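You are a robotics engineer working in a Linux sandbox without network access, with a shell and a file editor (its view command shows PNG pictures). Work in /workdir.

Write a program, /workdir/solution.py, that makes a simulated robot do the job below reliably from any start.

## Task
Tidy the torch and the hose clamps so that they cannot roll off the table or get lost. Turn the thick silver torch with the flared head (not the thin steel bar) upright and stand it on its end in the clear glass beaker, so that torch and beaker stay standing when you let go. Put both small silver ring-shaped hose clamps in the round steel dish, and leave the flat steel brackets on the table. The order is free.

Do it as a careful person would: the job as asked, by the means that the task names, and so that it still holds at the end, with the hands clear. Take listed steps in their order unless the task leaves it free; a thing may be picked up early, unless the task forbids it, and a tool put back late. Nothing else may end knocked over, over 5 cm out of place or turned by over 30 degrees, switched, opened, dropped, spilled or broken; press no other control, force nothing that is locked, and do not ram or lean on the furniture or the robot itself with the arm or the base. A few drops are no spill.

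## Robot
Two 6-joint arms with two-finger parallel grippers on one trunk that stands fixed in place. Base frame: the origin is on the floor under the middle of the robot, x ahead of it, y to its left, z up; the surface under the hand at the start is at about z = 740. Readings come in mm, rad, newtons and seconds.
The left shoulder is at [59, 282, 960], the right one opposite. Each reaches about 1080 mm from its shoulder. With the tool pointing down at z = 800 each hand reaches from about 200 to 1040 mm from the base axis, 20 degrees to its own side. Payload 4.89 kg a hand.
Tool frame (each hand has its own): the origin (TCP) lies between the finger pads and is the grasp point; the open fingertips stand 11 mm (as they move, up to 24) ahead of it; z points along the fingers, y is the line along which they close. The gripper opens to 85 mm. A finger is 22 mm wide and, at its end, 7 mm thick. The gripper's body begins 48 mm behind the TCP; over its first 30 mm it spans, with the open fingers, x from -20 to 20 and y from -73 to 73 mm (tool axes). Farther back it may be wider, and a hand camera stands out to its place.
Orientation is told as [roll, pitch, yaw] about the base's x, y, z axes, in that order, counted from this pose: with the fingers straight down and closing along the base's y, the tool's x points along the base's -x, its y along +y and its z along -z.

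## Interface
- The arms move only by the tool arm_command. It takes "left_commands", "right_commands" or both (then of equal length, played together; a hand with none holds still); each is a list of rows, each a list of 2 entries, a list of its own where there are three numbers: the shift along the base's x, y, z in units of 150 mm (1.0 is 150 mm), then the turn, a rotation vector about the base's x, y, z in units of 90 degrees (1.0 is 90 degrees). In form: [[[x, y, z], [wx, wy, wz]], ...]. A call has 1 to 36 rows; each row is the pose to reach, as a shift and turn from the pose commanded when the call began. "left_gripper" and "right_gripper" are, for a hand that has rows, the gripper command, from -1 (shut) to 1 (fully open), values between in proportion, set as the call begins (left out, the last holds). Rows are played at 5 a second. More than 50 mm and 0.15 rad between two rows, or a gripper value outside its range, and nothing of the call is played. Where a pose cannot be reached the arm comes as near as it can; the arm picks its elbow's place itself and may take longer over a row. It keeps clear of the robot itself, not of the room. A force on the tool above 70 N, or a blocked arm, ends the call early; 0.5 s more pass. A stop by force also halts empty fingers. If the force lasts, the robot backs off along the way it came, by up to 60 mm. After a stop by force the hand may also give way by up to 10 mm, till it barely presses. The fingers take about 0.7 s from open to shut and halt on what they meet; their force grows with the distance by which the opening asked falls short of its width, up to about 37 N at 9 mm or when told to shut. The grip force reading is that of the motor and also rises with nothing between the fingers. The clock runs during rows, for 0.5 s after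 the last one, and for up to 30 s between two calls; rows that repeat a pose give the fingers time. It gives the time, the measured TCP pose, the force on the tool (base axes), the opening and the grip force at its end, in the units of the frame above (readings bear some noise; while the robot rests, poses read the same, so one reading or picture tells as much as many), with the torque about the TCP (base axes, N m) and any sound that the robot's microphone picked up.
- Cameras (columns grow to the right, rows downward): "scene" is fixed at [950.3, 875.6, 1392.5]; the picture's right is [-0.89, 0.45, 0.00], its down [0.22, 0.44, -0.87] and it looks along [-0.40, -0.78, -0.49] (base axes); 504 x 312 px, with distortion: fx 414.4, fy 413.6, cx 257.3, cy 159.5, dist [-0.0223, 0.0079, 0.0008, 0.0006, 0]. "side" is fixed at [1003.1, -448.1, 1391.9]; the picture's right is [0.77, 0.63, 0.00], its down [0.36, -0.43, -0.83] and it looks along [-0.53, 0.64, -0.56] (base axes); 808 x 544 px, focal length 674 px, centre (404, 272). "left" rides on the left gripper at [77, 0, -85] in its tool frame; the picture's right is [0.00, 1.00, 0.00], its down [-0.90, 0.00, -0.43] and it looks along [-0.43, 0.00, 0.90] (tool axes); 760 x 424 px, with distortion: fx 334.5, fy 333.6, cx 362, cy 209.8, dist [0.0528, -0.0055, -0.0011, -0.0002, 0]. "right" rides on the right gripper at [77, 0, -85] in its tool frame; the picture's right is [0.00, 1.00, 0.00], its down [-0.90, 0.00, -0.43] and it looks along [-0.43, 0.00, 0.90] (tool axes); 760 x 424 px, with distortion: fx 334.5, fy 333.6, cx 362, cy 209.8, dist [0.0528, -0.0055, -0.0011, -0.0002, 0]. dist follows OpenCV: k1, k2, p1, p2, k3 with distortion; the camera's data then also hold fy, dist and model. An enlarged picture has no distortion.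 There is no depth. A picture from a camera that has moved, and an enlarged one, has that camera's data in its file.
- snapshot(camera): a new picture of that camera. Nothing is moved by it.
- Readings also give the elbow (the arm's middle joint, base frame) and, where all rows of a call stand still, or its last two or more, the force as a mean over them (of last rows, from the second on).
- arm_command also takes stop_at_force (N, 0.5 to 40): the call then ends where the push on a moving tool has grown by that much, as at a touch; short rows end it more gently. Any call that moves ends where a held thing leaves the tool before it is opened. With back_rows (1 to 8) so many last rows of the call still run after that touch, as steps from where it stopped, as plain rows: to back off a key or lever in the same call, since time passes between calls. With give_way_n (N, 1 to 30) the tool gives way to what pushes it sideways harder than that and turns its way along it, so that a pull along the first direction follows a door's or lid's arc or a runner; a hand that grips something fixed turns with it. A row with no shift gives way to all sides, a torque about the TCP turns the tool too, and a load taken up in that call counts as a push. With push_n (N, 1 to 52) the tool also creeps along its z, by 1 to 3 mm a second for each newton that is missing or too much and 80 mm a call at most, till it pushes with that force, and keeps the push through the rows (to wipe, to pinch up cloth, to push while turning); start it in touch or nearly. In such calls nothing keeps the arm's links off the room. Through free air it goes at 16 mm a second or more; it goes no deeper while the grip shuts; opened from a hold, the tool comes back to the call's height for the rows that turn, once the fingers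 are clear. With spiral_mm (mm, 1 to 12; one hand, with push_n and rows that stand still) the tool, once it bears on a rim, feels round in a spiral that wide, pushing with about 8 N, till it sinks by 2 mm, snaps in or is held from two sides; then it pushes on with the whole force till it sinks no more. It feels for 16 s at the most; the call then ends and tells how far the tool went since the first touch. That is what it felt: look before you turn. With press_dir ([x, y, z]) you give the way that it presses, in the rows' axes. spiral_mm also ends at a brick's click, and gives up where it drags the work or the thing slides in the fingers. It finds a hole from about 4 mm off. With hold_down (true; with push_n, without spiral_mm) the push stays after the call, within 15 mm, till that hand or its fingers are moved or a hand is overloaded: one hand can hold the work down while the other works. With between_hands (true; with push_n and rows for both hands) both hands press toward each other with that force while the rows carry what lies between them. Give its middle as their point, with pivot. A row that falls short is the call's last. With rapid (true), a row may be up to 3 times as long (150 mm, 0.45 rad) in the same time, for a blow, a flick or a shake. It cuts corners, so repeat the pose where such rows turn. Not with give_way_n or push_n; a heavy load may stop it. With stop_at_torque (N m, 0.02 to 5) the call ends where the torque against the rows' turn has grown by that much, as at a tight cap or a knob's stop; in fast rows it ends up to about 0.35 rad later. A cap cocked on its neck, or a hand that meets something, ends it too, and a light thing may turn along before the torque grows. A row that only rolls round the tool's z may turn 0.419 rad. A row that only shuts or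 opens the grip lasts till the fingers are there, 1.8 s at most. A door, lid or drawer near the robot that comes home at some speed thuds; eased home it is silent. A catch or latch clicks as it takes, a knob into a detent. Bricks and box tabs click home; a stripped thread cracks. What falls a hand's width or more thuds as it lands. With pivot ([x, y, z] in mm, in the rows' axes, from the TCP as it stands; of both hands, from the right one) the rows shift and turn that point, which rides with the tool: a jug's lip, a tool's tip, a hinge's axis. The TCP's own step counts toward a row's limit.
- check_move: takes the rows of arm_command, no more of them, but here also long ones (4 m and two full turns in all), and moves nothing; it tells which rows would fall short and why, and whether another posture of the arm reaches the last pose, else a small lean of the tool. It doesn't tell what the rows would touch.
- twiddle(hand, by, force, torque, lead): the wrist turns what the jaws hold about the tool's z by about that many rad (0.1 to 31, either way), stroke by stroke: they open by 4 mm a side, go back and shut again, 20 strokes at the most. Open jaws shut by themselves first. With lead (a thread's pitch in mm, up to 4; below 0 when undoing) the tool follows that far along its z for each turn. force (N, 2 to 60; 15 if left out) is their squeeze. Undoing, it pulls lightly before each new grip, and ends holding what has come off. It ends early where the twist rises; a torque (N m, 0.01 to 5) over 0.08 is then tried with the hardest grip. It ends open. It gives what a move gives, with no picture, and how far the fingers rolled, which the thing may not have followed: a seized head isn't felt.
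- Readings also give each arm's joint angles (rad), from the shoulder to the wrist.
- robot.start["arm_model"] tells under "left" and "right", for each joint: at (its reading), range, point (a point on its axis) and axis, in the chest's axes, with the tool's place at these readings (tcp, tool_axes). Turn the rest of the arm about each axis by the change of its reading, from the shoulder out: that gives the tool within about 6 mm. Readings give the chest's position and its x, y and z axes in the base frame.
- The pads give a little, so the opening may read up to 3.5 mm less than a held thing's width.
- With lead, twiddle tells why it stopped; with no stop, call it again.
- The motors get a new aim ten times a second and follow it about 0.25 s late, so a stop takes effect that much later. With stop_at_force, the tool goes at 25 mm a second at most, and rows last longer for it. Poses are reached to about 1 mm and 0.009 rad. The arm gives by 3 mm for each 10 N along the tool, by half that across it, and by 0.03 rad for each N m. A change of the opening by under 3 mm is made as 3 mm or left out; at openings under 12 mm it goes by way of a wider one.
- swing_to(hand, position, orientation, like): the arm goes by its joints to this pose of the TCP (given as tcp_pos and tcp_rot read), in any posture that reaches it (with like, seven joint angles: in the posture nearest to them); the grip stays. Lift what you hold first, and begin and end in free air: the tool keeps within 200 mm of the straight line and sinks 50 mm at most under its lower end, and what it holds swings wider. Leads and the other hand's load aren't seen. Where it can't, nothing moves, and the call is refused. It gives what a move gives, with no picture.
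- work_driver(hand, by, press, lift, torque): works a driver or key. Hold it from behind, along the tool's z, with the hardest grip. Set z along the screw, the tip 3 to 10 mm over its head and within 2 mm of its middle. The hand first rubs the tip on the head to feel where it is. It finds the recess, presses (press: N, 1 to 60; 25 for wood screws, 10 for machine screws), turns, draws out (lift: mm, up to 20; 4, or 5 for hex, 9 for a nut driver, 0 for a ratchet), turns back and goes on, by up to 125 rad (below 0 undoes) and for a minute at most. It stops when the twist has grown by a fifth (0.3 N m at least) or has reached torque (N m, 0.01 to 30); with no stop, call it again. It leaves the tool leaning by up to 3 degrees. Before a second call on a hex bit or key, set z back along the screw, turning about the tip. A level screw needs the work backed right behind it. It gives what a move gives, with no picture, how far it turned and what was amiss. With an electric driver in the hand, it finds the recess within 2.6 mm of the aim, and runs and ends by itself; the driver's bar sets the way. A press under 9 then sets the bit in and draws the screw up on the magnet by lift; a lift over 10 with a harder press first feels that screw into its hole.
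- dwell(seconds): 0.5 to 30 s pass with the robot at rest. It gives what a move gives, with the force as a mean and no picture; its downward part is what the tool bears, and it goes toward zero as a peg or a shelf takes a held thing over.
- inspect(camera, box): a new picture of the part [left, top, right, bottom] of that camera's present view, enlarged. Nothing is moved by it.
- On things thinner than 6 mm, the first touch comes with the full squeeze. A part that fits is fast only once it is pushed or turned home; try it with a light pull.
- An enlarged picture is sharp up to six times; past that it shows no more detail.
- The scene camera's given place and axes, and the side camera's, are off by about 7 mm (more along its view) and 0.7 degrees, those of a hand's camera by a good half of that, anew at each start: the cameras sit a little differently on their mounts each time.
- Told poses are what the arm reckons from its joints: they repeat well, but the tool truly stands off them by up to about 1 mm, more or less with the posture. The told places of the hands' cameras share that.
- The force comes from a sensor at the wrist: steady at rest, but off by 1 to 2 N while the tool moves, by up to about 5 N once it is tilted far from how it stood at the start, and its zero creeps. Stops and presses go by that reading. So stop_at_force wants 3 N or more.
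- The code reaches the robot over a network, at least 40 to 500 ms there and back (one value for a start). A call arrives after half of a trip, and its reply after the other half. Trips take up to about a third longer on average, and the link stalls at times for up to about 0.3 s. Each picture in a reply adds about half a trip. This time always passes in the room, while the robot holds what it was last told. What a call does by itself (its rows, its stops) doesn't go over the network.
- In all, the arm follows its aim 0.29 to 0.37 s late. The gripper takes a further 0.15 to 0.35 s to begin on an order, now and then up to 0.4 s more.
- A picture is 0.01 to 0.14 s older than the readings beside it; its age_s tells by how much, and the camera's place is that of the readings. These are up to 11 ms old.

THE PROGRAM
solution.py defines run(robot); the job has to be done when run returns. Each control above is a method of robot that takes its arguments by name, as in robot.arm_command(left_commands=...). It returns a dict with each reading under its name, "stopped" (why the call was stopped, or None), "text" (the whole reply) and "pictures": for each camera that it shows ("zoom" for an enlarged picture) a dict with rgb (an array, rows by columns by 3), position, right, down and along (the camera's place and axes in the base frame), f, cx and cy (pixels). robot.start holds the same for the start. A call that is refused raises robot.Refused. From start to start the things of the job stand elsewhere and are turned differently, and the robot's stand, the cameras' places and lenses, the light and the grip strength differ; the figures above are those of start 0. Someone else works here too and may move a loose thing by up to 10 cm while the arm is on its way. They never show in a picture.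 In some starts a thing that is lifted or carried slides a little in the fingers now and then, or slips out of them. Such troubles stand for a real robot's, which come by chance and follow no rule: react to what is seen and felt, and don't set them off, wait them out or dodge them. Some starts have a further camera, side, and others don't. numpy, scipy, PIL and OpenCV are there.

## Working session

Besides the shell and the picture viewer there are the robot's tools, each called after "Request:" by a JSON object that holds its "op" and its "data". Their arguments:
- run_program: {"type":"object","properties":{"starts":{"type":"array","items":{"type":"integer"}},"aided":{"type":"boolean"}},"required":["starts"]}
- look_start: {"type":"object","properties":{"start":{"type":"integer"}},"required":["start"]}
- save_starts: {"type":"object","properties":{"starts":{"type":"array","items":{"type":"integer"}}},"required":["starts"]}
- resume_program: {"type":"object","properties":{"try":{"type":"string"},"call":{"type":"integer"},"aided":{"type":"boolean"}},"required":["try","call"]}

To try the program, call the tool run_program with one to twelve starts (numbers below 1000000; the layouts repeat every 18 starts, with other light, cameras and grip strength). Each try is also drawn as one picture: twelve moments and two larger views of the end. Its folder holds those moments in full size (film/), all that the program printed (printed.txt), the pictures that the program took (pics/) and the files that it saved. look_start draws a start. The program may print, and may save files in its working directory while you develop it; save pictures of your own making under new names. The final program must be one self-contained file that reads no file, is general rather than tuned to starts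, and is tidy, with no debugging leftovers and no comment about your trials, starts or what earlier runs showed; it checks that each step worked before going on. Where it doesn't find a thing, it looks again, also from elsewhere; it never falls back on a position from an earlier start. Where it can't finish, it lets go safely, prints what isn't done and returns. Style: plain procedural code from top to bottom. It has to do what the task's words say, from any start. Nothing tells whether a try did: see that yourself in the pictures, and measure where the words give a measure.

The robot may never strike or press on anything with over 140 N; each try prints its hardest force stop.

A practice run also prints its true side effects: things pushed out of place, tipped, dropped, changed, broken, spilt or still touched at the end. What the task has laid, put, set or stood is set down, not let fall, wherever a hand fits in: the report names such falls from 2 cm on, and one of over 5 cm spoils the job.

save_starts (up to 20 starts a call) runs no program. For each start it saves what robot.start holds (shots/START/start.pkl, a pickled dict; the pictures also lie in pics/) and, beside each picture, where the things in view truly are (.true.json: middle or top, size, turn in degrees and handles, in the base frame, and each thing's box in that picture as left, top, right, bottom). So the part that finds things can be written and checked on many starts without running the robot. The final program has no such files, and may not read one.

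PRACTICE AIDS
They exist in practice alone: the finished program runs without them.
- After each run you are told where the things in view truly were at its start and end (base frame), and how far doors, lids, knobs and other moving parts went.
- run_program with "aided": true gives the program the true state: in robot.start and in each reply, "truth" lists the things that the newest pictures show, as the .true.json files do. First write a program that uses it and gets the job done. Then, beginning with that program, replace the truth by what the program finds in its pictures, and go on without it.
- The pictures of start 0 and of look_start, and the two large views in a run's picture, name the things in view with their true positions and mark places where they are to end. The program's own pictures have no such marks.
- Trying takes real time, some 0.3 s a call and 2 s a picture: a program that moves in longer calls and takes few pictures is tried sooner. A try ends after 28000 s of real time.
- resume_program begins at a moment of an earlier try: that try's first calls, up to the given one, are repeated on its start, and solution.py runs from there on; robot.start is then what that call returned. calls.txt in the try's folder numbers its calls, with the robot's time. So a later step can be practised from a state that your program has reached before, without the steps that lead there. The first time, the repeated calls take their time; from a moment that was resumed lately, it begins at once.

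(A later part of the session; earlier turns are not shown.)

```bash
cd /workdir && cat src/head.py src/dbg.py src/motion.py src/camera.py
```

```text
"""Put both hose clamps in the steel dish and stand the torch on its head in the glass beaker.

Lengths are in mm and angles in rad, in the base frame. A pose is [x, y, z, yaw, pitch], so the
fingers always close along a level line. A thing is [x, y, z, direction].
"""
import itertools

import cv2
import numpy as np
from scipy import ndimage, optimize, signal
from scipy.spatial.transform import Rotation

UP = np.array([0.0, 0.0, 1.0])
TOOL_DOWN = np.diag([-1.0, 1.0, -1.0])
SIDE = {"left": 1, "right": -1}
OTHER = {"left": "right", "right": "left"}
PARK = {hand: np.array([430.0, 470 * side, 1090, 0, 0]) for hand, side in SIDE.items()}
TABLE = 740.0
AREA = np.array([[230.0, -900.0], [1080.0, 900.0]])
CLEAR = 7.0

# Radius and height of each kind of rim, and the cell size with which it is searched for.
RIMS = {"clamp": (19.5, TABLE + 14, 0.7), "clamp in dish": (19.5, TABLE + 26, 0.6),
        "dish": (74.0, TABLE + 42, 1.6), "beaker": (34.3, TABLE + 95, 1.2)}
DISH_FLOOR = TABLE + 14
BEAKER_FLOOR = TABLE + 2

# Along the torch from its head's face: its radii, its crosswise edges and the place to hold it.
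TORCH_LENGTH = 167.0
TORCH_SHAPE = np.array([[0, 42.6, 58.6, 167], [21.7, 21.7, 14.9, 14.9]])
TORCH_LINES = np.array([2.8, 17.8, 20.8, 25.0, 26.6, 30.9, 32.5, 43.0, 66.8, 84.5])
TORCH_HOLD = 125.5
TORCH_SLOPE = 0.055

now = {}                            # the latest readings
cameras = {}                        # each hand's camera, in its tool's axes
loads = {"left": [], "right": []}   # balls that cover what each hand holds
obstacles = {}                      # what the hands must not touch: (distance in plan, top)
clutter = {}                        # low things that they keep away from where they can
places = {}                         # where each kind of thing was seen last
hints = {}                          # where each kind of thing might be, best first

import json as _json, time as _time
_F = open('dbg.txt', 'w')
_N = [0]
def _r(x):
    if isinstance(x, (np.ndarray, np.floating, float)): return np.round(x, 2).tolist()
    if isinstance(x, (list, tuple)): return [_r(y) for y in x]
    return x
def DBG(*a):
    print(now.get('t'), *[_r(x) for x in a], file=_F, flush=True)
def DBG_move(h, goal):
    r = now
    ex = [l[:150] for l in r['text'].split('\n') if not l.startswith(('t:', 'left_', 'right_', 'chest', 'left joints', 'right joints', 'stopped'))]
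    DBG('  mv', h, goal, r[h + '_tcp_pos'], 'F', r[h + '_wrist_force'], 'o', r[h + '_opening'], (r['stopped'] or '')[:90], ex or '')
def DBG_pic(h, reply, target):
    _N[0] += 1
    tr = [(t['name'][-6:], t['centre'], t['yaw'], t['tilt']) for t in reply.get('truth', []) if t['name'] in ('torch', 'hose clamp', 'parts dish', 'measuring beaker')]
    DBG('  pic', _N[0], h, None if target is None else np.round(target), tr or '')
# ---------------------------------------------------------------- arm geometry

def axes(pose):
    """Tool axes, as columns, of one pose or of many."""
    pose = np.asarray(pose, float)
    angles = np.stack([0 * pose[..., 4], pose[..., 4], pose[..., 3]], -1)
    return Rotation.from_euler("xyz", angles).as_matrix() @ TOOL_DOWN


def heading(angle):
    return np.array([np.cos(angle), np.sin(angle), 0.0])


def wrap(angle):
    return (angle + np.pi) % (2 * np.pi) - np.pi


def here(hand):
    _, pitch, yaw = now[hand + "_tcp_rot"]
    return np.array([*now[hand + "_tcp_pos"], yaw, pitch])


def tool(hand):
    """The measured place and axes of a hand's tool."""
    return np.array(now[hand + "_tcp_pos"]), Rotation.from_euler("xyz", now[hand + "_tcp_rot"]).as_matrix() @ TOOL_DOWN


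def raised(pose, height):
    return np.array([pose[0], pose[1], height, pose[3], pose[4]])


def shifted(pose, shift):
    return pose + np.r_[shift, 0, 0]


def fingertip(opening):
    """How far the fingertips stand ahead of the TCP at this opening."""
    return 11 + 54 * (np.sqrt(1 - ((opening / 2 - 4.8) / 57) ** 2) - 0.75)


def finger_depth(opening, pitch):
    """How far the lowest corner of the fingers lies under the TCP."""
    return fingertip(opening) * np.cos(pitch) + 11 * abs(np.sin(pitch))


def arm_shape(hand, poses):
    """Least margin to the arm's limits (rad) and points of its wrist and forearm, for each pose."""
    side = SIDE[hand]
    base = np.array([60, 420 * side, 960])
    frames = axes(poses)
    x, z = frames[:, :, 0], frames[:, :, 2]
    wrist = poses[:, :3] - 242 * z - base
    swing = np.arctan2(wrist[:, 1], wrist[:, 0])
    swing += side * np.arcsin(np.minimum(134 / np.hypot(wrist[:, 0], wrist[:, 1]), 1))
    out = np.c_[np.cos(swing), np.sin(swing), 0 * swing]
    across = np.cross(UP, out)
    link = np.cross(z, across)
    bend = np.linalg.norm(link, axis=1)
    link /= np.maximum(bend, 1e-6)[:, None]
    knuckle = wrist - 100 * link
    ahead, above = (knuckle * out).sum(1), knuckle[:, 2]
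    span = np.hypot(ahead, above)
    elbow = np.arccos(np.clip((span ** 2 - 425 ** 2 - 392 ** 2) / (2 * 425 * 392), -1, 1))
    shoulder = np.arctan2(ahead, above) - np.arctan2(392 * np.sin(elbow), 425 + 392 * np.cos(elbow))
    roll = np.arctan2((np.cross(link, x) * z).sum(1), -(link * x).sum(1))
    margin = np.min([elbow - 0.2, 2.7 - elbow, 3.0 - abs(roll), bend - 0.35, 1.8 - shoulder], axis=0)
    forearm_end = knuckle + 127 * side * across
    forearm_start = 425 * (np.sin(shoulder)[:, None] * out + np.cos(shoulder)[:, None] * UP)
    points = np.stack([wrist, knuckle, forearm_end, 0.7 * forearm_end + 0.3 * forearm_start], 1)
    return margin, points + base


def margin_of(hand, *poses):
    return arm_shape(hand, np.array(poses))[0].min()


def hand_balls(opening):
    """Balls (x, y, z, radius in the tool frame) that cover the hand; the first two are its pads."""
    half = opening / 2
    pairs = [(0, half + 4, 3, 13), (0, half + 10, -28, 17), (0, half + 16, -55, 20),
             (0, 36, -80, 24), (82, 18, -95, 27)]
    balls = [(x, sign * y, z, r) for x, y, z, r in pairs for sign in (1, -1)]
    return np.array(balls + [(0, 0, z, 46) for z in (-105, -135, -165, -200)], float)


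def clearance(hand, poses, opening, load=(), among=obstacles):
    """Least distance of the arm, the hand and the balls of its load from these obstacles."""
    poses = np.atleast_2d(poses)
    balls = np.array([*hand_balls(opening), *load])
    centres = poses[:, None, :3] + np.einsum("nij,kj->nki", axes(poses), balls[:, :3])
    centres = np.concatenate([centres, arm_shape(hand, poses)[1]], 1)
    radii = np.r_[balls[:, 3], 62, 62, 62, 50]
    gaps = centres[..., 2] - TABLE - radii
    gaps[:, :4] = gaps[:, len(balls) - len(load):len(balls)] = np.inf
    for distance, top in among.values():
        flat = np.maximum(distance(centres[..., :2]), 0)
        gaps = np.minimum(gaps, np.hypot(flat, np.maximum(centres[..., 2] - top, 0)) - radii)
    return gaps.min()


def round_obstacle(centre, radius, top):
    middle = np.array(centre[:2])
    return lambda xy: np.linalg.norm(xy - middle, axis=-1) - radius, top


def path_through(poses, step=35, turn=0.12):
    """Straight pieces through the poses, in steps that start and end gently; without the first pose."""
    pieces = []
    for a, b in zip(poses, poses[1:]):
        change = b - a
        count = int(max(np.linalg.norm(change[:3]) / step, np.hypot(*change[3:]) / turn)) + 1
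        shares = np.arange(1, count + 1) / count
        if count > 1:
            shares = np.r_[0.4 / count, shares[:-1], 1 - 0.3 / count, 1]
        pieces.append(a + shares[:, None] * change)
    return np.concatenate(pieces)


def is_free(hand, poses, opening, load=()):
    """Whether the way through the poses is in reach and clear, or at least no worse than its start."""
    path = path_through(poses, 20)
    if margin_of(hand, *path) < min(0, margin_of(hand, poses[0]) - 0.03):
        return False
    return clearance(hand, path, opening, load) > min(CLEAR, clearance(hand, poses[0], opening, load) - 2)


def route(hand, start, goal, opening, load=()):
    """Poses of a free way from start to goal, or None."""
    if margin_of(hand, goal) < 0 or clearance(hand, goal, opening, load) < CLEAR:
        return None
    short = wrap(goal[3] - start[3])
    top = max(start[2], goal[2])
    for turn in (short, short - np.copysign(2 * np.pi, short)):
        end = np.r_[goal[:3], start[3] + turn, goal[4]]
        middle = (start + end) / 2
        hub = np.r_[0.6 * middle[:2] + 0.4 * PARK[hand][:2], max(top, 1020), middle[3], 0]
        ways = [[start, end]] if min(start[2], goal[2]) > 930 else []
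        ways += [[start, raised(start, height), raised(end, height), end] for height in (top, top + 90)]
        ways += [[start, raised(start, max(start[2], height)), hub, raised(end, max(end[2], height)), end]
                 for height in (930, 860)]
        for way in ways:
            way = [start] + [a for a, b in zip(way[1:], way[2:]) if min(abs(a - b).max(), abs(a - start).max()) > 0] + [end]
            if is_free(hand, way, opening, load):
                return way
    return None


# ---------------------------------------------------------------- moving

def rows_for(hand, path):
    """The path as rows of a command, led in gently from where the tool really stands."""
    start, frame = tool(hand)
    turns = Rotation.from_matrix(axes(path) @ frame.T).as_rotvec()
    rows = np.stack([(path[:, :3] - start) / 150, turns / (np.pi / 2)], 1)
    count = int(np.linalg.norm(turns[0]) / 0.13) + 1
    return [(rows[0] * share / count).tolist() for share in range(1, count)] + rows.tolist()


def robot_allows(robot, hand, poses):
    """The robot's own verdict on a way, which also covers its body and its other arm."""
    path = path_through(poses, 120, 0.4)
    path = path[np.unique(np.linspace(0, len(path) - 1, 30).round().astype(int))]
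    try:
        reply = robot.check_move(**{hand + "_commands": rows_for(hand, path)})
    except robot.Refused:
        DBG("check refused")
        return False
    DBG("check", reply["text"][:200])
    return "fall short" not in reply["text"]


def follow(robot, hand, poses, step=35, turn=0.12, opening=None, touch=None):
    """Play the way through the poses; True if the hand got to its end."""
    path = path_through(poses, step, turn)
    for part in np.array_split(path, (len(path) + 23) // 24):
        order = {hand + "_commands": rows_for(hand, np.r_[part, part[-1:]])}
        if opening is not None:
            order[hand + "_gripper"] = opening / 42.5 - 1
        if touch:
            order["stop_at_force"] = touch
        try:
            now.update(robot.arm_command(**order))
        except robot.Refused:
            DBG("REFUSED", __import__("sys").exc_info()[1])
            return False
        DBG_move(hand, part[-1])
        miss = here(hand) - part[-1]
        if now["stopped"] or np.linalg.norm(miss[:3]) > 4 or abs(wrap(miss[3:])).max() > 0.03:
            return False
    return True


def straight(robot, hand, goal, step=20, touch=None):
    start = here(hand)
    end = np.r_[goal[:3], start[3] + wrap(goal[3] - start[3]), goal[4]]
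    return follow(robot, hand, [start, end], step, 0.08, touch=touch)


def go(robot, hand, goal, opening=None):
    """Move to the goal by a free way, slowly if something is held; a held thing is never let go."""
    load = loads[hand]
    opening = None if load else opening
    way = route(hand, here(hand), goal, max(opening or 0, now[hand + "_opening"]), load)
    DBG("go", hand, goal, "NO ROUTE" if way is None else len(way))
    if way is None:
        return False
    step, turn = (25, 0.1) if load else (40, 0.125)
    return follow(robot, hand, way, step, turn, opening)


def park(robot, hand):
    if np.linalg.norm(here(hand)[:3] - PARK[hand][:3]) > 10 and not go(robot, hand, PARK[hand], 85):
        straight(robot, hand, raised(here(hand), max(here(hand)[2], 980)))
        go(robot, hand, PARK[hand], 85)


def set_grip(robot, hand, opening):
    """Open or shut the fingers with the hand at rest, and give the opening reached."""
    still = [[[0, 0, 0], [0, 0, 0]]] * 7
    now.update(robot.arm_command(**{hand + "_commands": still, hand + "_gripper": opening / 42.5 - 1}))
    DBG_move(hand, here(hand))
    return now[hand + "_opening"]


def holding(hand):
    """Whether the fingers still have their load."""
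    if now[hand + "_opening"] < 22 or "left the tool" in (now["stopped"] or ""):
        loads[hand] = []
    return bool(loads[hand])


def let_go(robot, hand, opening):
    set_grip(robot, hand, opening)
    loads[hand] = []


def rise(robot, hand, height):
    return straight(robot, hand, raised(here(hand), max(height, here(hand)[2])), 15)


def feel_down(robot, hand, expected, leeway):
    """Lower the hand till it touches, slowly round the expected height; gives the height or None."""
    pose = here(hand)
    if pose[2] > expected + 25 and not straight(robot, hand, raised(pose, expected + 15), 5, 5):
        return here(hand)[2]
    return None if straight(robot, hand, raised(pose, expected - leeway), 2.5, 4) else here(hand)[2]


def put_back(robot, hand, grip, opening):
    """Set the load, if there is one, down again at the grip's pose; then open the hand and draw it up."""
    for _ in range(2):
        if not holding(hand) or go(robot, hand, raised(grip, grip[2] + 70)):
            break
        rise(robot, hand, 1020 if holding(hand) else 0)
    for _ in range(3):
        if not holding(hand) or (feel_down(robot, hand, grip[2], 10) or 0) < grip[2] + 15:
            break
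    let_go(robot, hand, opening)
    rise(robot, hand, 900)
# ---------------------------------------------------------------- pictures

def mounted(shot, fix):
    """The picture with its camera shifted and turned by fix (mm, rad, in the camera's axes)."""
    frame = shot["frame"] @ Rotation.from_rotvec(fix[3:]).as_matrix()
    return dict(shot, frame=frame, place=shot["place"] + shot["frame"] @ fix[:3])


def to_shot(picture):
    frame = np.array([picture["right"], picture["down"], picture["along"]], float).T
    return dict(rgb=np.asarray(picture["rgb"], np.uint8), place=np.array(picture["position"], float), frame=frame,
                f=picture["f"], centre=np.array([picture["cx"], picture["cy"]]))


def learn_camera(hand, picture):
    shot, (tcp, frame) = to_shot(picture), tool(hand)
    cameras[hand] = dict(shot, place=(shot["place"] - tcp) @ frame, frame=frame.T @ shot["frame"], fix=np.zeros(6))


def view_pose(hand, target, yaw, pitch, distance):
    """The pose from which the hand's camera looks at the target from this distance."""
    camera = cameras[hand]
    ahead = camera["place"] + distance * camera["frame"][:, 2]
    return np.r_[np.asarray(target[:3]) - axes([0, 0, 0, yaw, pitch]) @ ahead, yaw, pitch]


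def take_picture(robot, hand, target=None, half=None):
    """A picture from the hand's camera: all of it, or what lies within half of the target."""
    camera, (tcp, frame) = cameras[hand], tool(hand)
    whole = np.array(camera["rgb"].shape[1::-1])
    corner, size = np.zeros(2), whole
    if target is not None:
        point = (target[:3] - tcp) @ frame
        depth = max((point - camera["place"]) @ camera["frame"][:, 2], 1)
        size = whole * np.clip(2 * half * camera["f"] / depth / whole[1], 1 / 6, 1)
        corner = np.clip(project(camera, point) - size / 2, 0, whole - size)
    reply = robot.inspect(camera=hand, box=[int(round(edge)) for edge in (*corner, *(corner + size))])
    DBG_pic(hand, reply, target)
    return mounted(to_shot(reply["pictures"]["zoom"]), camera["fix"])


def project(shot, points):
    local = (np.asarray(points) - shot["place"]) @ shot["frame"]
    return shot["f"] * local[..., :2] / np.maximum(local[..., 2:], 1.0) + shot["centre"]


def cast(shot, pixels, height):
    """Where the rays through the pixels meet the level plane at this height."""
    flat = (np.asarray(pixels, float) - shot["centre"]) / shot["f"]
    rays = np.concatenate([flat, np.ones_like(flat[..., :1])], -1) @ shot["frame"].T
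    return shot["place"] + rays * (height - shot["place"][2]) / np.minimum(rays[..., 2:], -0.05)


def top_view(shot, height, low, high, cell):
    """The picture redrawn on a level plane: rows run along x and columns along y, from low to high."""
    xs, ys = np.arange(low[0], high[0], cell), np.arange(low[1], high[1], cell)
    grid = np.stack(np.broadcast_arrays(xs[:, None], ys[None, :], height), -1)
    pixels = project(shot, grid).astype(np.float32)
    rgb = shot["rgb"].astype(np.float32)
    shrink = cell * shot["f"] / np.linalg.norm(grid[len(xs) // 2, len(ys) // 2] - shot["place"])
    if shrink > 1.3:
        rgb = cv2.GaussianBlur(rgb, (0, 0), 0.4 * shrink)
    view = cv2.remap(rgb, pixels, None, cv2.INTER_LINEAR, borderMode=cv2.BORDER_REPLICATE)
    inside = ((pixels > 2) & (pixels < np.array(rgb.shape[1::-1]) - 3)).all(-1)
    return view, inside


def log_grey(rgb):
    return np.log(rgb.astype(np.float32).mean(-1) + 12)


def warmth(rgb):
    """How much redder than blue: high on the wood, near zero on steel and on black things."""
    rgb = rgb.astype(np.float32)
    return np.log((rgb[..., 0] + 12) / (rgb[..., 2] + 12))


def against_wood(shot, rgb):
    """Brightness and warmth of these colours, as shares of the wood's in this picture."""
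    pixels = shot["rgb"][::3, ::3].reshape(-1, 3)
    grey, warm = log_grey(pixels), warmth(pixels)
    bright = grey > np.percentile(grey, 85) - 0.5
    wood = np.median(pixels[bright & (warm >= np.median(warm[bright]))], axis=0)
    return rgb.mean(-1) / max(wood.mean(), 1), warmth(rgb) / max(warmth(wood), 0.1)


def grain_matches(first, second, middle):
    """Pixel pairs at which two pictures show the same spot of the wood's grain."""
    low, half, reach = np.array(middle[:2]) - 300, 16, 22
    grains, woods = [], []
    for shot in (first, second):
        view, inside = top_view(shot, TABLE, low, low + 600, 1.0)
        grey = log_grey(view)
        grains.append(cv2.GaussianBlur(grey, (0, 0), 1.2) - cv2.GaussianBlur(grey, (0, 0), 5))
        wood = inside & (grey > np.percentile(grey[inside], 80) - 0.6) & (abs(grains[-1]) < 0.2)
        woods.append(ndimage.minimum_filter(wood, 2 * half + 7))
    spots = []
    for i in range(half + reach, 600 - half - reach, 18):
        for j in range(half + reach, 600 - half - reach, 18):
            if not (woods[0][i, j] and woods[1][i, j]):
                continue
            wide = half + reach
            fit = cv2.matchTemplate(grains[1][i - wide:i + wide + 1, j - wide:j + wide + 1],
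                                    grains[0][i - half:i + half + 1, j - half:j + half + 1], cv2.TM_CCOEFF_NORMED)
            if fit.max() > 0.65:
                spots.append([[i, j], [i, j] + peak_of(fit) - reach])
    spots = np.reshape(spots, (-1, 2, 2)) + low
    spots = np.concatenate([spots, np.full((len(spots), 2, 1), TABLE)], -1)
    return project(first, spots[:, 0]), project(second, spots[:, 1])


def peak_of(scores):
    """Row and column of the highest score, to a fraction of a cell."""
    i, j = np.unravel_index(np.argmax(scores), scores.shape)
    peak = np.array([i, j], float)
    if 0 < i < scores.shape[0] - 1 and 0 < j < scores.shape[1] - 1:
        for axis, (a, b, c) in enumerate((scores[i - 1:i + 2, j], scores[i, j - 1:j + 2])):
            peak[axis] += 0.5 * (a - c) / min(a - 2 * b + c, -1e-9)
    return peak


def mount_error(shots, middle):
    """The shift and turn of a hand's camera that make its pictures of the table agree."""
    pairs = [(a, b, *grain_matches(a, b, middle)) for n, a in enumerate(shots) for b in shots[:n]]
    DBG("matches", [len(p[2]) for p in pairs])
    spread = np.array([5, 5, 6, 0.01, 0.01, 0.01])

    def misfit(scaled):
        fix = scaled * spread
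        gaps = [cast(mounted(a, fix), at_a, TABLE) - cast(mounted(b, fix), at_b, TABLE) for a, b, at_a, at_b in pairs]
        return np.r_[np.concatenate(gaps)[:, :2].ravel(), scaled]

    scaled = np.zeros(6)
    for tolerance in (4, 0.8):
        scaled = optimize.least_squares(misfit, scaled, loss="cauchy", f_scale=tolerance).x
    DBG('mount', scaled * spread * [1, 1, 1, 57, 57, 57], np.median(abs(misfit(scaled))))
    return scaled * spread
```

```bash
cd /workdir && cat src/job.py
```

```text
# ---------------------------------------------------------------- the hose clamps

def clamps_in_dish(robot, expected):
    """The clamps that lie in the dish, looked for from more sides if too few show; None without a dish."""
    dish = find(robot, "dish")
    if dish is None:
        return None
    best = []
    for yaw in (0, 1.2, -1.2):
        hand = look_at(robot, dish, yaw, 250)
        seen = []
        for clamp in glance(robot, hand, "clamp in dish", dish, 90) if hand else ():
            if all(np.linalg.norm(clamp[:2] - other[:2]) > 14 for other in seen):
                seen.append(clamp)
        best = max(best, seen, key=len)
        if len(best) >= expected:
            break
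    return best


def clamp_grips(hand, clamp):
    """Poses that take the clamp by its band from outside, with their costs, cheapest first."""
    options = []
    turns = [(0, 0), (0.25, 1), (-0.25, 1), (0.48, 2), (-0.48, 2), (np.pi / 2, 9)]
    pitches = np.radians([0, -8, 8, -15, 15, -22, 22, -30, 30, -38, 38])
    for (turn, turn_cost), flip, pitch in itertools.product(turns, (0, np.pi), pitches):
        yaw = wrap(clamp[3] + turn + flip)
        middle = clamp[:3] + (4 * heading(clamp[3]) if turn > 1 else 0)
        pad = axes([0, 0, 0, yaw, pitch])[:, 2] * (fingertip(41) + 4)
        grip = np.r_[middle[:2] - pad[:2] + 9 * np.sign(pitch) * -abs(np.sin(pitch)) * heading(yaw)[:2],
                     TABLE + 6.5 + finger_depth(41, pitch), yaw, pitch]
        margin = margin_of(hand, grip, raised(grip, 860))
        if margin > 0.04 and clearance(hand, grip, 66) > CLEAR:
            room = min(clearance(hand, grip, 66, among=clutter), 6)
            options.append((turn_cost + 14 * abs(pitch) - 0.8 * room - 6 * min(margin, 0.3) + 0.3 * abs(yaw), grip))
    return sorted(options, key=lambda option: option[0])


def take_clamp(robot, clamp):
    """Grip and lift the clamp; gives the hand, its pose at the grip and the clamp as it lay, or None."""
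    for hand in hands_for(clamp, places["dish"]):
        park(robot, OTHER[hand])
        for cost, grip in clamp_grips(hand, clamp)[:8]:
            way = route(hand, here(hand), raised(grip, grip[2] + 60), 85)
            DBG("clamp grip", hand, cost, grip, way is not None, clearance(hand, grip, 66, among=clutter))
            if way and robot_allows(robot, hand, way + [raised(way[-1], grip[2])]):
                break
        else:
            continue
        if not follow(robot, hand, way, 40, 0.125, 66):
            return None
        seen = confirm(robot, hand, "clamp", clamp)
        if seen is None or abs(wrap(seen[3] - clamp[3])) > 0.45:
            return None
        grip[:2] += seen[:2] - clamp[:2]
        if straight(robot, hand, raised(grip, grip[2] + 45)) and straight(robot, hand, grip, 5, 5) \
                and 35 < set_grip(robot, hand, 0) < 54:
            loads[hand] = [(0, 0, 20, 30)]
            if rise(robot, hand, 860) and holding(hand):
                return hand, grip, seen
        put_back(robot, hand, grip, 66)
        return None
    return None


def spot_in_dish(hand, grip, clamp, dish, others):
    """The pose in which the held clamp lies on the dish's floor, beside the others, or None."""
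    offset = clamp[:2] + 4 * heading(clamp[3])[:2] - grip[:2]
    options = []
    for yaw, sign in itertools.product(np.radians(np.arange(-180, 180, 15)), (1, -1)):
        middle = dish[:2] + 28 * sign * heading(yaw)[:2]
        turned = Rotation.from_euler("z", yaw - grip[3]).apply([*offset, 0])
        pose = np.r_[middle - turned[:2], grip[2] + DISH_FLOOR - TABLE - 4, yaw, grip[4]]
        room = min([np.linalg.norm(middle - other[:2] - 4 * heading(other[3])[:2]) for other in others] + [55])
        margin = margin_of(hand, pose, raised(pose, 880))
        options.append((abs(wrap(yaw - here(hand)[3])) - room - 5 * min(margin, 0.3), pose))
    others_only = {name: obstacle for name, obstacle in obstacles.items() if name != "dish"}
    for _, pose in sorted(options, key=lambda option: option[0]):
        if margin_of(hand, pose) > 0 and clearance(hand, pose, 56, among=others_only) > CLEAR \
                and route(hand, here(hand), raised(pose, 880), 56, loads[hand]):
            return pose
    return None


def lay_in_dish(robot, hand, grip, clamp, others):
    """Set the held clamp down in the dish and let go; True if that was done."""
    before = dish = places["dish"]
    for _ in range(4):
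        moved = [other + np.r_[dish[:2] - before[:2], 0, 0] for other in others]
        spot = spot_in_dish(hand, grip, clamp, dish, moved)
        DBG("spot", spot)
        if spot is None or not (go(robot, hand, raised(spot, 880)) or holding(hand)):
            return False
        for height in (880, spot[2] + 42):
            arrived = straight(robot, hand, raised(spot, height), 10, 6) if height < 880 else not now["stopped"]
            seen = confirm(robot, hand, "dish", dish) if arrived and holding(hand) else None
            if seen is None or np.linalg.norm(here(hand)[:2] - spot[:2]) > 5:
                break
            spot[:2] += seen[:2] - dish[:2]
            dish = seen
        else:
            straight(robot, hand, raised(spot, here(hand)[2]))
            touched = feel_down(robot, hand, spot[2] + 2, 9)
            DBG("touched", touched, spot[2])
            if touched is not None and touched < spot[2] + 17 and holding(hand):
                let_go(robot, hand, now[hand + "_opening"] + 11)
                rise(robot, hand, 880)
                return True
        if not (holding(hand) and rise(robot, hand, 880)):
            return False
        dish = next(glance(robot, hand, "dish", dish, 300), None)
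        dish = find(robot, "dish") if dish is None else dish
        if dish is None or not holding(hand):
            return False
    return False


def tidy_clamps(robot):
    """Bring clamps to the dish till two are seen in it; gives how many are there."""
    expected, inside, tried = 0, None, []
    for _ in range(12):
        inside = clamps_in_dish(robot, expected) if inside is None else inside
        DBG("IN DISH", inside)
        if inside is None or len(inside) >= 2:
            break
        hopeless = [a for a in tried if sum(np.linalg.norm(a[:2] - b[:2]) < 5 for b in tried) >= 4]
        clamp = find(robot, "clamp", hopeless)
        if clamp is None:
            break
        tried.append(clamp)
        taken = take_clamp(robot, clamp)
        if taken is None:
            continue
        hand, grip, clamp = taken
        done = lay_in_dish(robot, hand, grip, clamp, inside)
        if not done:
            if not holding(hand):
                places["clamp"] = np.r_[here(hand)[:2], clamp[2:]]
            put_back(robot, hand, grip, 66)
        expected, inside = len(inside) + done, None
    return len((clamps_in_dish(robot, expected) if inside is None else inside) or ())


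# ---------------------------------------------------------------- the torch

def torch_grip(torch, station, pitch):
    """The pose that holds the lying torch this far from its head's face, leaning towards its tail."""
    place = torch[:2] - (station - TORCH_LENGTH / 2) * heading(torch[3])[:2]
    return np.r_[place, TABLE + 2 + finger_depth(30, pitch), wrap(torch[3] + np.pi), pitch]


def hold_at(grip, station):
    """How a torch taken at this grip sits in the hand: lean, ahead, aside and drop (see in_hand)."""
    axis = TABLE + 19 - TORCH_SLOPE * (station - TORCH_LENGTH / 2)
    return np.array([grip[4] - np.pi / 2 - TORCH_SLOPE, grip[2] - axis, 0, station])


def torch_balls(hold):
    face, along = in_hand(np.zeros(3), np.eye(3), hold[None])
    return [(*(face[0] + station * along[0]), radius)
            for station, radius in ((14, 26), (40, 23), (65, 18), (90, 18), (152, 18))]


def slant_grips(hand, torch, room):
    """Grips in reach from which the hand can turn the torch upright, this far clear of the clutter."""
    grips = [torch_grip(torch, TORCH_HOLD, pitch) for pitch in np.radians([45, 41, 51])]
    return [grip for grip in grips if margin_of(hand, grip, raised(grip, 900)) > 0.05
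            and clearance(hand, path_through([raised(grip, 900), grip], 20), 52) > CLEAR + 2
            and clearance(hand, grip, 52, among=clutter) > room]


def over_beaker(hold, beaker, yaw, height):
    """The pose that has the held torch upright over the beaker, with its face at this height."""
    lean, ahead, aside, drop = hold
    place = beaker[:2] - ahead * heading(yaw)[:2] - aside * heading(yaw + np.pi / 2)[:2]
    return np.r_[place, height + drop, yaw, lean]


def way_to_beaker(hand, start, hold, beaker):
    """Ways from start to a pose that sees the beaker's rim and from which the torch can go in, best first."""
    options = []
    for yaw, side in itertools.product(np.radians(np.arange(0, 360, 15)), (1, -1)):
        top = over_beaker(hold, beaker, yaw, beaker[2] + 20)
        low = over_beaker(hold, beaker, yaw, BEAKER_FLOOR)
        look = shifted(top, -85 * heading(yaw) + 80 * side * heading(yaw + np.pi / 2))
        poses = [look, top, low, shifted(low, 45 * UP - 75 * heading(yaw))]
        margin = margin_of(hand, *path_through(poses))
        if margin < 0.05 or clearance(hand, path_through(poses[:2]), 30) < CLEAR:
            continue
        way = route(hand, start, look, 30, torch_balls(hold))
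        if way:
            behind = min(places["from edge"]((beaker[:2] + 150 * heading(yaw)[:2])[None])[0], 40) / 40
            length = sum(np.linalg.norm(b[:3] - a[:3]) for a, b in zip(way, way[1:]))
            cost = 0.15 * abs(way[-1][3] - start[3]) + length / 2000 - min(margin, 0.5) - 0.15 * behind
            options.append((cost, way, [np.r_[pose[:3], way[-1][3], pose[4]] for pose in poses[1:]]))
    return [option[1:] for option in sorted(options, key=lambda option: option[0])]


def grip_torch(robot, hand, torch, station, pitch):
    """Look again from close by, grip the torch and lift it; gives the grip or None."""
    grip = torch_grip(torch, station, pitch)
    if not go(robot, hand, raised(grip, grip[2] + (80 if pitch > 0.6 else 125)), 52):
        return None
    seen = confirm(robot, hand, "torch", torch)
    if seen is None or np.linalg.norm(seen[:2] - torch[:2]) > 8 or abs(wrap(seen[3] - torch[3])) > 0.08:
        return None
    grip = torch_grip(seen, station, pitch)
    if straight(robot, hand, raised(grip, grip[2] + 60)) and straight(robot, hand, grip, 5, 5) \
            and 25 < set_grip(robot, hand, 0) < 35:
        loads[hand] = torch_balls(hold_at(grip, station))
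        if rise(robot, hand, 880) and holding(hand):
            return grip
    put_back(robot, hand, grip, 52)
    return None


def shift_torch(robot, torch, beaker):
    """Lay the torch down on bare wood nearby, where a hand can take it slantwise; False if there is no such place."""
    viewer = look_at(robot, torch, 0, 400)
    if viewer is None:
        return False
    shot, low, cell = take_picture(robot, viewer), torch[:2] - 260, 2.0
    view, inside = top_view(shot, TABLE, low, low + 520, cell)
    light, warm = against_wood(shot, view)
    bare = ndimage.median_filter((inside & (light > 0.45) & (warm > 0.45)).astype(np.uint8), 3)
    ends = cast(shot, project(shot, torch[:3] + np.outer([-75, 75], heading(torch[3]))), TABLE)
    cv2.line(bare, *((ends[:, 1::-1] - low[::-1]) / cell).astype(int).tolist(), 1, 34)
    free = cell * ndimage.distance_transform_edt(np.pad(bare, 1))[1:-1, 1:-1]
    DBG_map = cv2.imwrite("bare.png", np.minimum(free * 4, 255).astype(np.uint8))
    steps = np.arange(-150, 151, 30)
    moves = itertools.product(steps, steps, np.radians(np.arange(-180, 180, 15)))
    for x, y, turn in sorted(moves, key=lambda move: np.hypot(*move[:2]) + 50 * abs(move[2])):
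        target = torch + [x, y, 0, turn]
        spine = target[:2] + np.outer(np.linspace(-84, 84, 8), heading(target[3])[:2])
        if free[tuple(((spine - low) / cell).astype(int).T)].min() < 40 or places["from edge"](spine).min() < 50 \
                or min(distance(spine).min() for distance, _ in obstacles.values()) < 60:
            continue
        taker = hands_for(target, beaker)[0]
        if not slant_grips(taker, target, 10) or margin_of(taker, torch_grip(target, TORCH_HOLD, np.pi / 4)) < 0.2 \
                or clearance(taker, torch_grip(target, TORCH_HOLD, np.pi / 4), 52) < CLEAR + 20:
            continue
        for hand, pitch in itertools.product(hands_for(torch, target), (0, 0.3, -0.25)):
            start, end = torch_grip(torch, 102, pitch), torch_grip(target, 102, pitch)
            way = route(hand, raised(start, 880), raised(end, 880), 30, torch_balls(hold_at(start, 102)))
            if all(margin_of(hand, pose) > 0.05 and is_free(hand, [raised(pose, 880), pose], 52) for pose in (start, end)) \
                    and way and abs(way[-1][3] - start[3]) <= np.pi:
                DBG("shift", hand, pitch, target)
                park(robot, OTHER[hand])
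                grip = grip_torch(robot, hand, torch, 102, pitch)
                if grip is not None:
                    arrived = go(robot, hand, raised(end, 880))
                    places["torch"] = target if arrived else np.r_[here(hand)[:2], torch[2:]]
                    put_back(robot, hand, end if arrived else grip, 52)
                return True
    return False


def measure_hold(robot, hand, hold):
    """How the torch sits in the hand now, as it may have slid; None if it cannot be made out."""
    tcp, frame = tool(hand)
    face, along = in_hand(tcp, frame, hold[None])
    shot = take_picture(robot, hand, face[0] + 58 * along[0], 55)

    def outline(tries):
        return torch_outline(shot, *in_hand(tcp, frame, tries))

    fits = [best_fit(shot, outline, hold + [sag, 0, 0, 0], [0.06, 4, 2, 14], 0.003) for sag in np.arange(-0.2, 0.65, 0.1)]
    best, score = max(fits, key=lambda fit: fit[1] - 0.1 * abs(fit[0][0] - hold[0]))
    DBG("hold", best * [57.3, 1, 1, 1], score, [round(float(f[1]), 2) for f in fits])
    if score < 0.3:
        return None
    loads[hand] = torch_balls(best)
    return best


def lower_into_beaker(robot, hand, hold, beaker):
    """From the pose that sees the rim: put the torch in, and let go once it stands on the beaker's floor."""
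    yaw = here(hand)[3]
    for _ in range(4):
        if not straight(robot, hand, over_beaker(hold, beaker, yaw, beaker[2] + 20), 15):
            return False
        before, hold = hold, measure_hold(robot, hand, hold)
        if hold is None:
            return False
        if (abs(hold - before) < [0.025, 2.5, 2.5, 5]).all():
            break
    hold = (hold + before) / 2
    straight(robot, hand, over_beaker(hold, beaker, yaw, beaker[2] + 14))
    if not straight(robot, hand, over_beaker(hold, beaker, yaw, beaker[2] - 30), 3.5, 4):
        return False
    rim = measure_beaker(take_picture(robot, hand, beaker, 60), beaker, 0.3)
    if rim is None or np.linalg.norm(rim[:2] - beaker[:2]) > 7:
        return False
    touched = feel_down(robot, hand, BEAKER_FLOOR + hold[3], 16)
    DBG("touched", touched, BEAKER_FLOOR + hold[3])
    if touched is None or touched > BEAKER_FLOOR + hold[3] + 20 or not holding(hand):
        return False
    let_go(robot, hand, 50)
    straight(robot, hand, shifted(here(hand), 45 * UP - 75 * heading(yaw)), 12)
    return True


def carry_to_beaker(robot, hand, hold):
    """Turn the held torch upright, and stand it in the beaker; True if it was let go there."""
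    beaker = places["beaker"]
    for attempt in range(5):
        seen = measure_hold(robot, hand, hold)
        hold = hold if seen is None else seen
        if hold[3] < TORCH_HOLD - 12 or (seen is None and attempt == 0):
            return False
        ways = way_to_beaker(hand, here(hand), hold, beaker)[:6]
        way = next((way for way, rest in ways if robot_allows(robot, hand, way + rest)), None)
        if way is None:
            return False
        if follow(robot, hand, way, 25, 0.1) and holding(hand):
            seen = measure_hold(robot, hand, hold)
            hold = hold if seen is None else seen
            rim = confirm(robot, hand, "beaker", beaker)
            if rim is None:
                rim = next(glance(robot, hand, "beaker", beaker, 400), None)
                beaker = find(robot, "beaker") if rim is None else rim
            elif seen is not None and lower_into_beaker(robot, hand, hold, rim):
                return True
            elif holding(hand):
                rise(robot, hand, rim[2] + hold[3] + 25)
        if beaker is None or not holding(hand):
            return False
    return False


def torch_stands(robot):
    """Whether a slanting look shows the torch upright inside the standing beaker."""
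    for _ in range(2):
        beaker = places["beaker"]
        obstacles["torch"] = round_obstacle(beaker, 32, BEAKER_FLOOR + TORCH_LENGTH + 3)
        hand = min(SIDE, key=lambda hand: np.linalg.norm(here(hand)[:2] - beaker[:2]) - SIDE[hand] * beaker[1])
        park(robot, OTHER[hand])
        turns = np.radians(sorted(np.arange(-180, 180, 30), key=abs))
        poses = [view_pose(hand, beaker, here(hand)[3] + turn, -0.65, 240) for turn in turns]
        views = 0
        for pose in poses:
            if views == 3 or not go(robot, hand, pose, 85):
                continue
            views += 1
            if confirm(robot, hand, "beaker", beaker) is None and \
                    measure_beaker(take_picture(robot, hand, beaker, 60), beaker, 0.33) is None:
                continue
            shot = take_picture(robot, hand, beaker - [0, 0, 10, 0], 100)
            upright = lambda xy: torch_outline(shot, np.c_[xy, np.full(len(xy), BEAKER_FLOOR)], np.tile(UP, (len(xy), 1)))
            score = best_fit(shot, upright, places["beaker"][:2], [13, 13])[1]
            DBG("stands", score)
            if score > 0.3:
                return True
        if find(robot, "beaker") is None or np.linalg.norm(places["beaker"][:2] - beaker[:2]) < 8:
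            break
    del obstacles["torch"]
    return False


def tidy_torch(robot):
    """Stand the torch in the beaker; True once it is seen to stand there."""
    shifts = 0
    for _ in range(8):
        beaker = find(robot, "beaker")
        torch = None if beaker is None else find(robot, "torch")
        if torch is None:
            return False
        options = ((hand, grip) for hand in hands_for(torch, beaker)
                   for grip in slant_grips(hand, torch, 0 if shifts == 0 else -12)
                   if way_to_beaker(hand, raised(grip, 880), hold_at(grip, TORCH_HOLD), beaker))
        for hand, grip in options:
            park(robot, OTHER[hand])
            way = route(hand, here(hand), raised(grip, grip[2] + 80), 85)
            DBG("torch grip", hand, grip, way is not None, clearance(hand, grip, 52, among=clutter))
            if way and robot_allows(robot, hand, way + [raised(way[-1], grip[2])]):
                break
        else:
            shifts += 1
            if shift_torch(robot, torch, beaker) or shifts == 1:
                continue
            return False
        grip = grip_torch(robot, hand, torch, TORCH_HOLD, grip[4])
        if grip is None:
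            continue
        placed = carry_to_beaker(robot, hand, hold_at(grip, TORCH_HOLD))
        over_it = np.linalg.norm(here(hand)[:2] - places["beaker"][:2]) < 120
        if not placed:
            if not holding(hand):
                places["torch"] = np.r_[here(hand)[:2], torch[2:]]
            put_back(robot, hand, grip, 52)
        if (placed or over_it) and not holding(hand) and torch_stands(robot):
            return True
    return False


# ---------------------------------------------------------------- the job

def run(robot):
    now.update(robot.start)
    for hand in SIDE:
        learn_camera(hand, robot.start["pictures"][hand])
    survey(robot)
    clamps = tidy_clamps(robot)
    standing = tidy_torch(robot)
    for hand in SIDE:
        park(robot, hand)
    DBG("END", clamps, standing)
    if clamps < 2:
        print(f"Not done: only {clamps} of the 2 hose clamps could be seen in the dish.")
    if not standing:
        print("Not done: the torch does not stand in the beaker.")
    if clamps >= 2 and standing:
        print("Done: both hose clamps lie in the dish and the torch stands in the beaker.")
```

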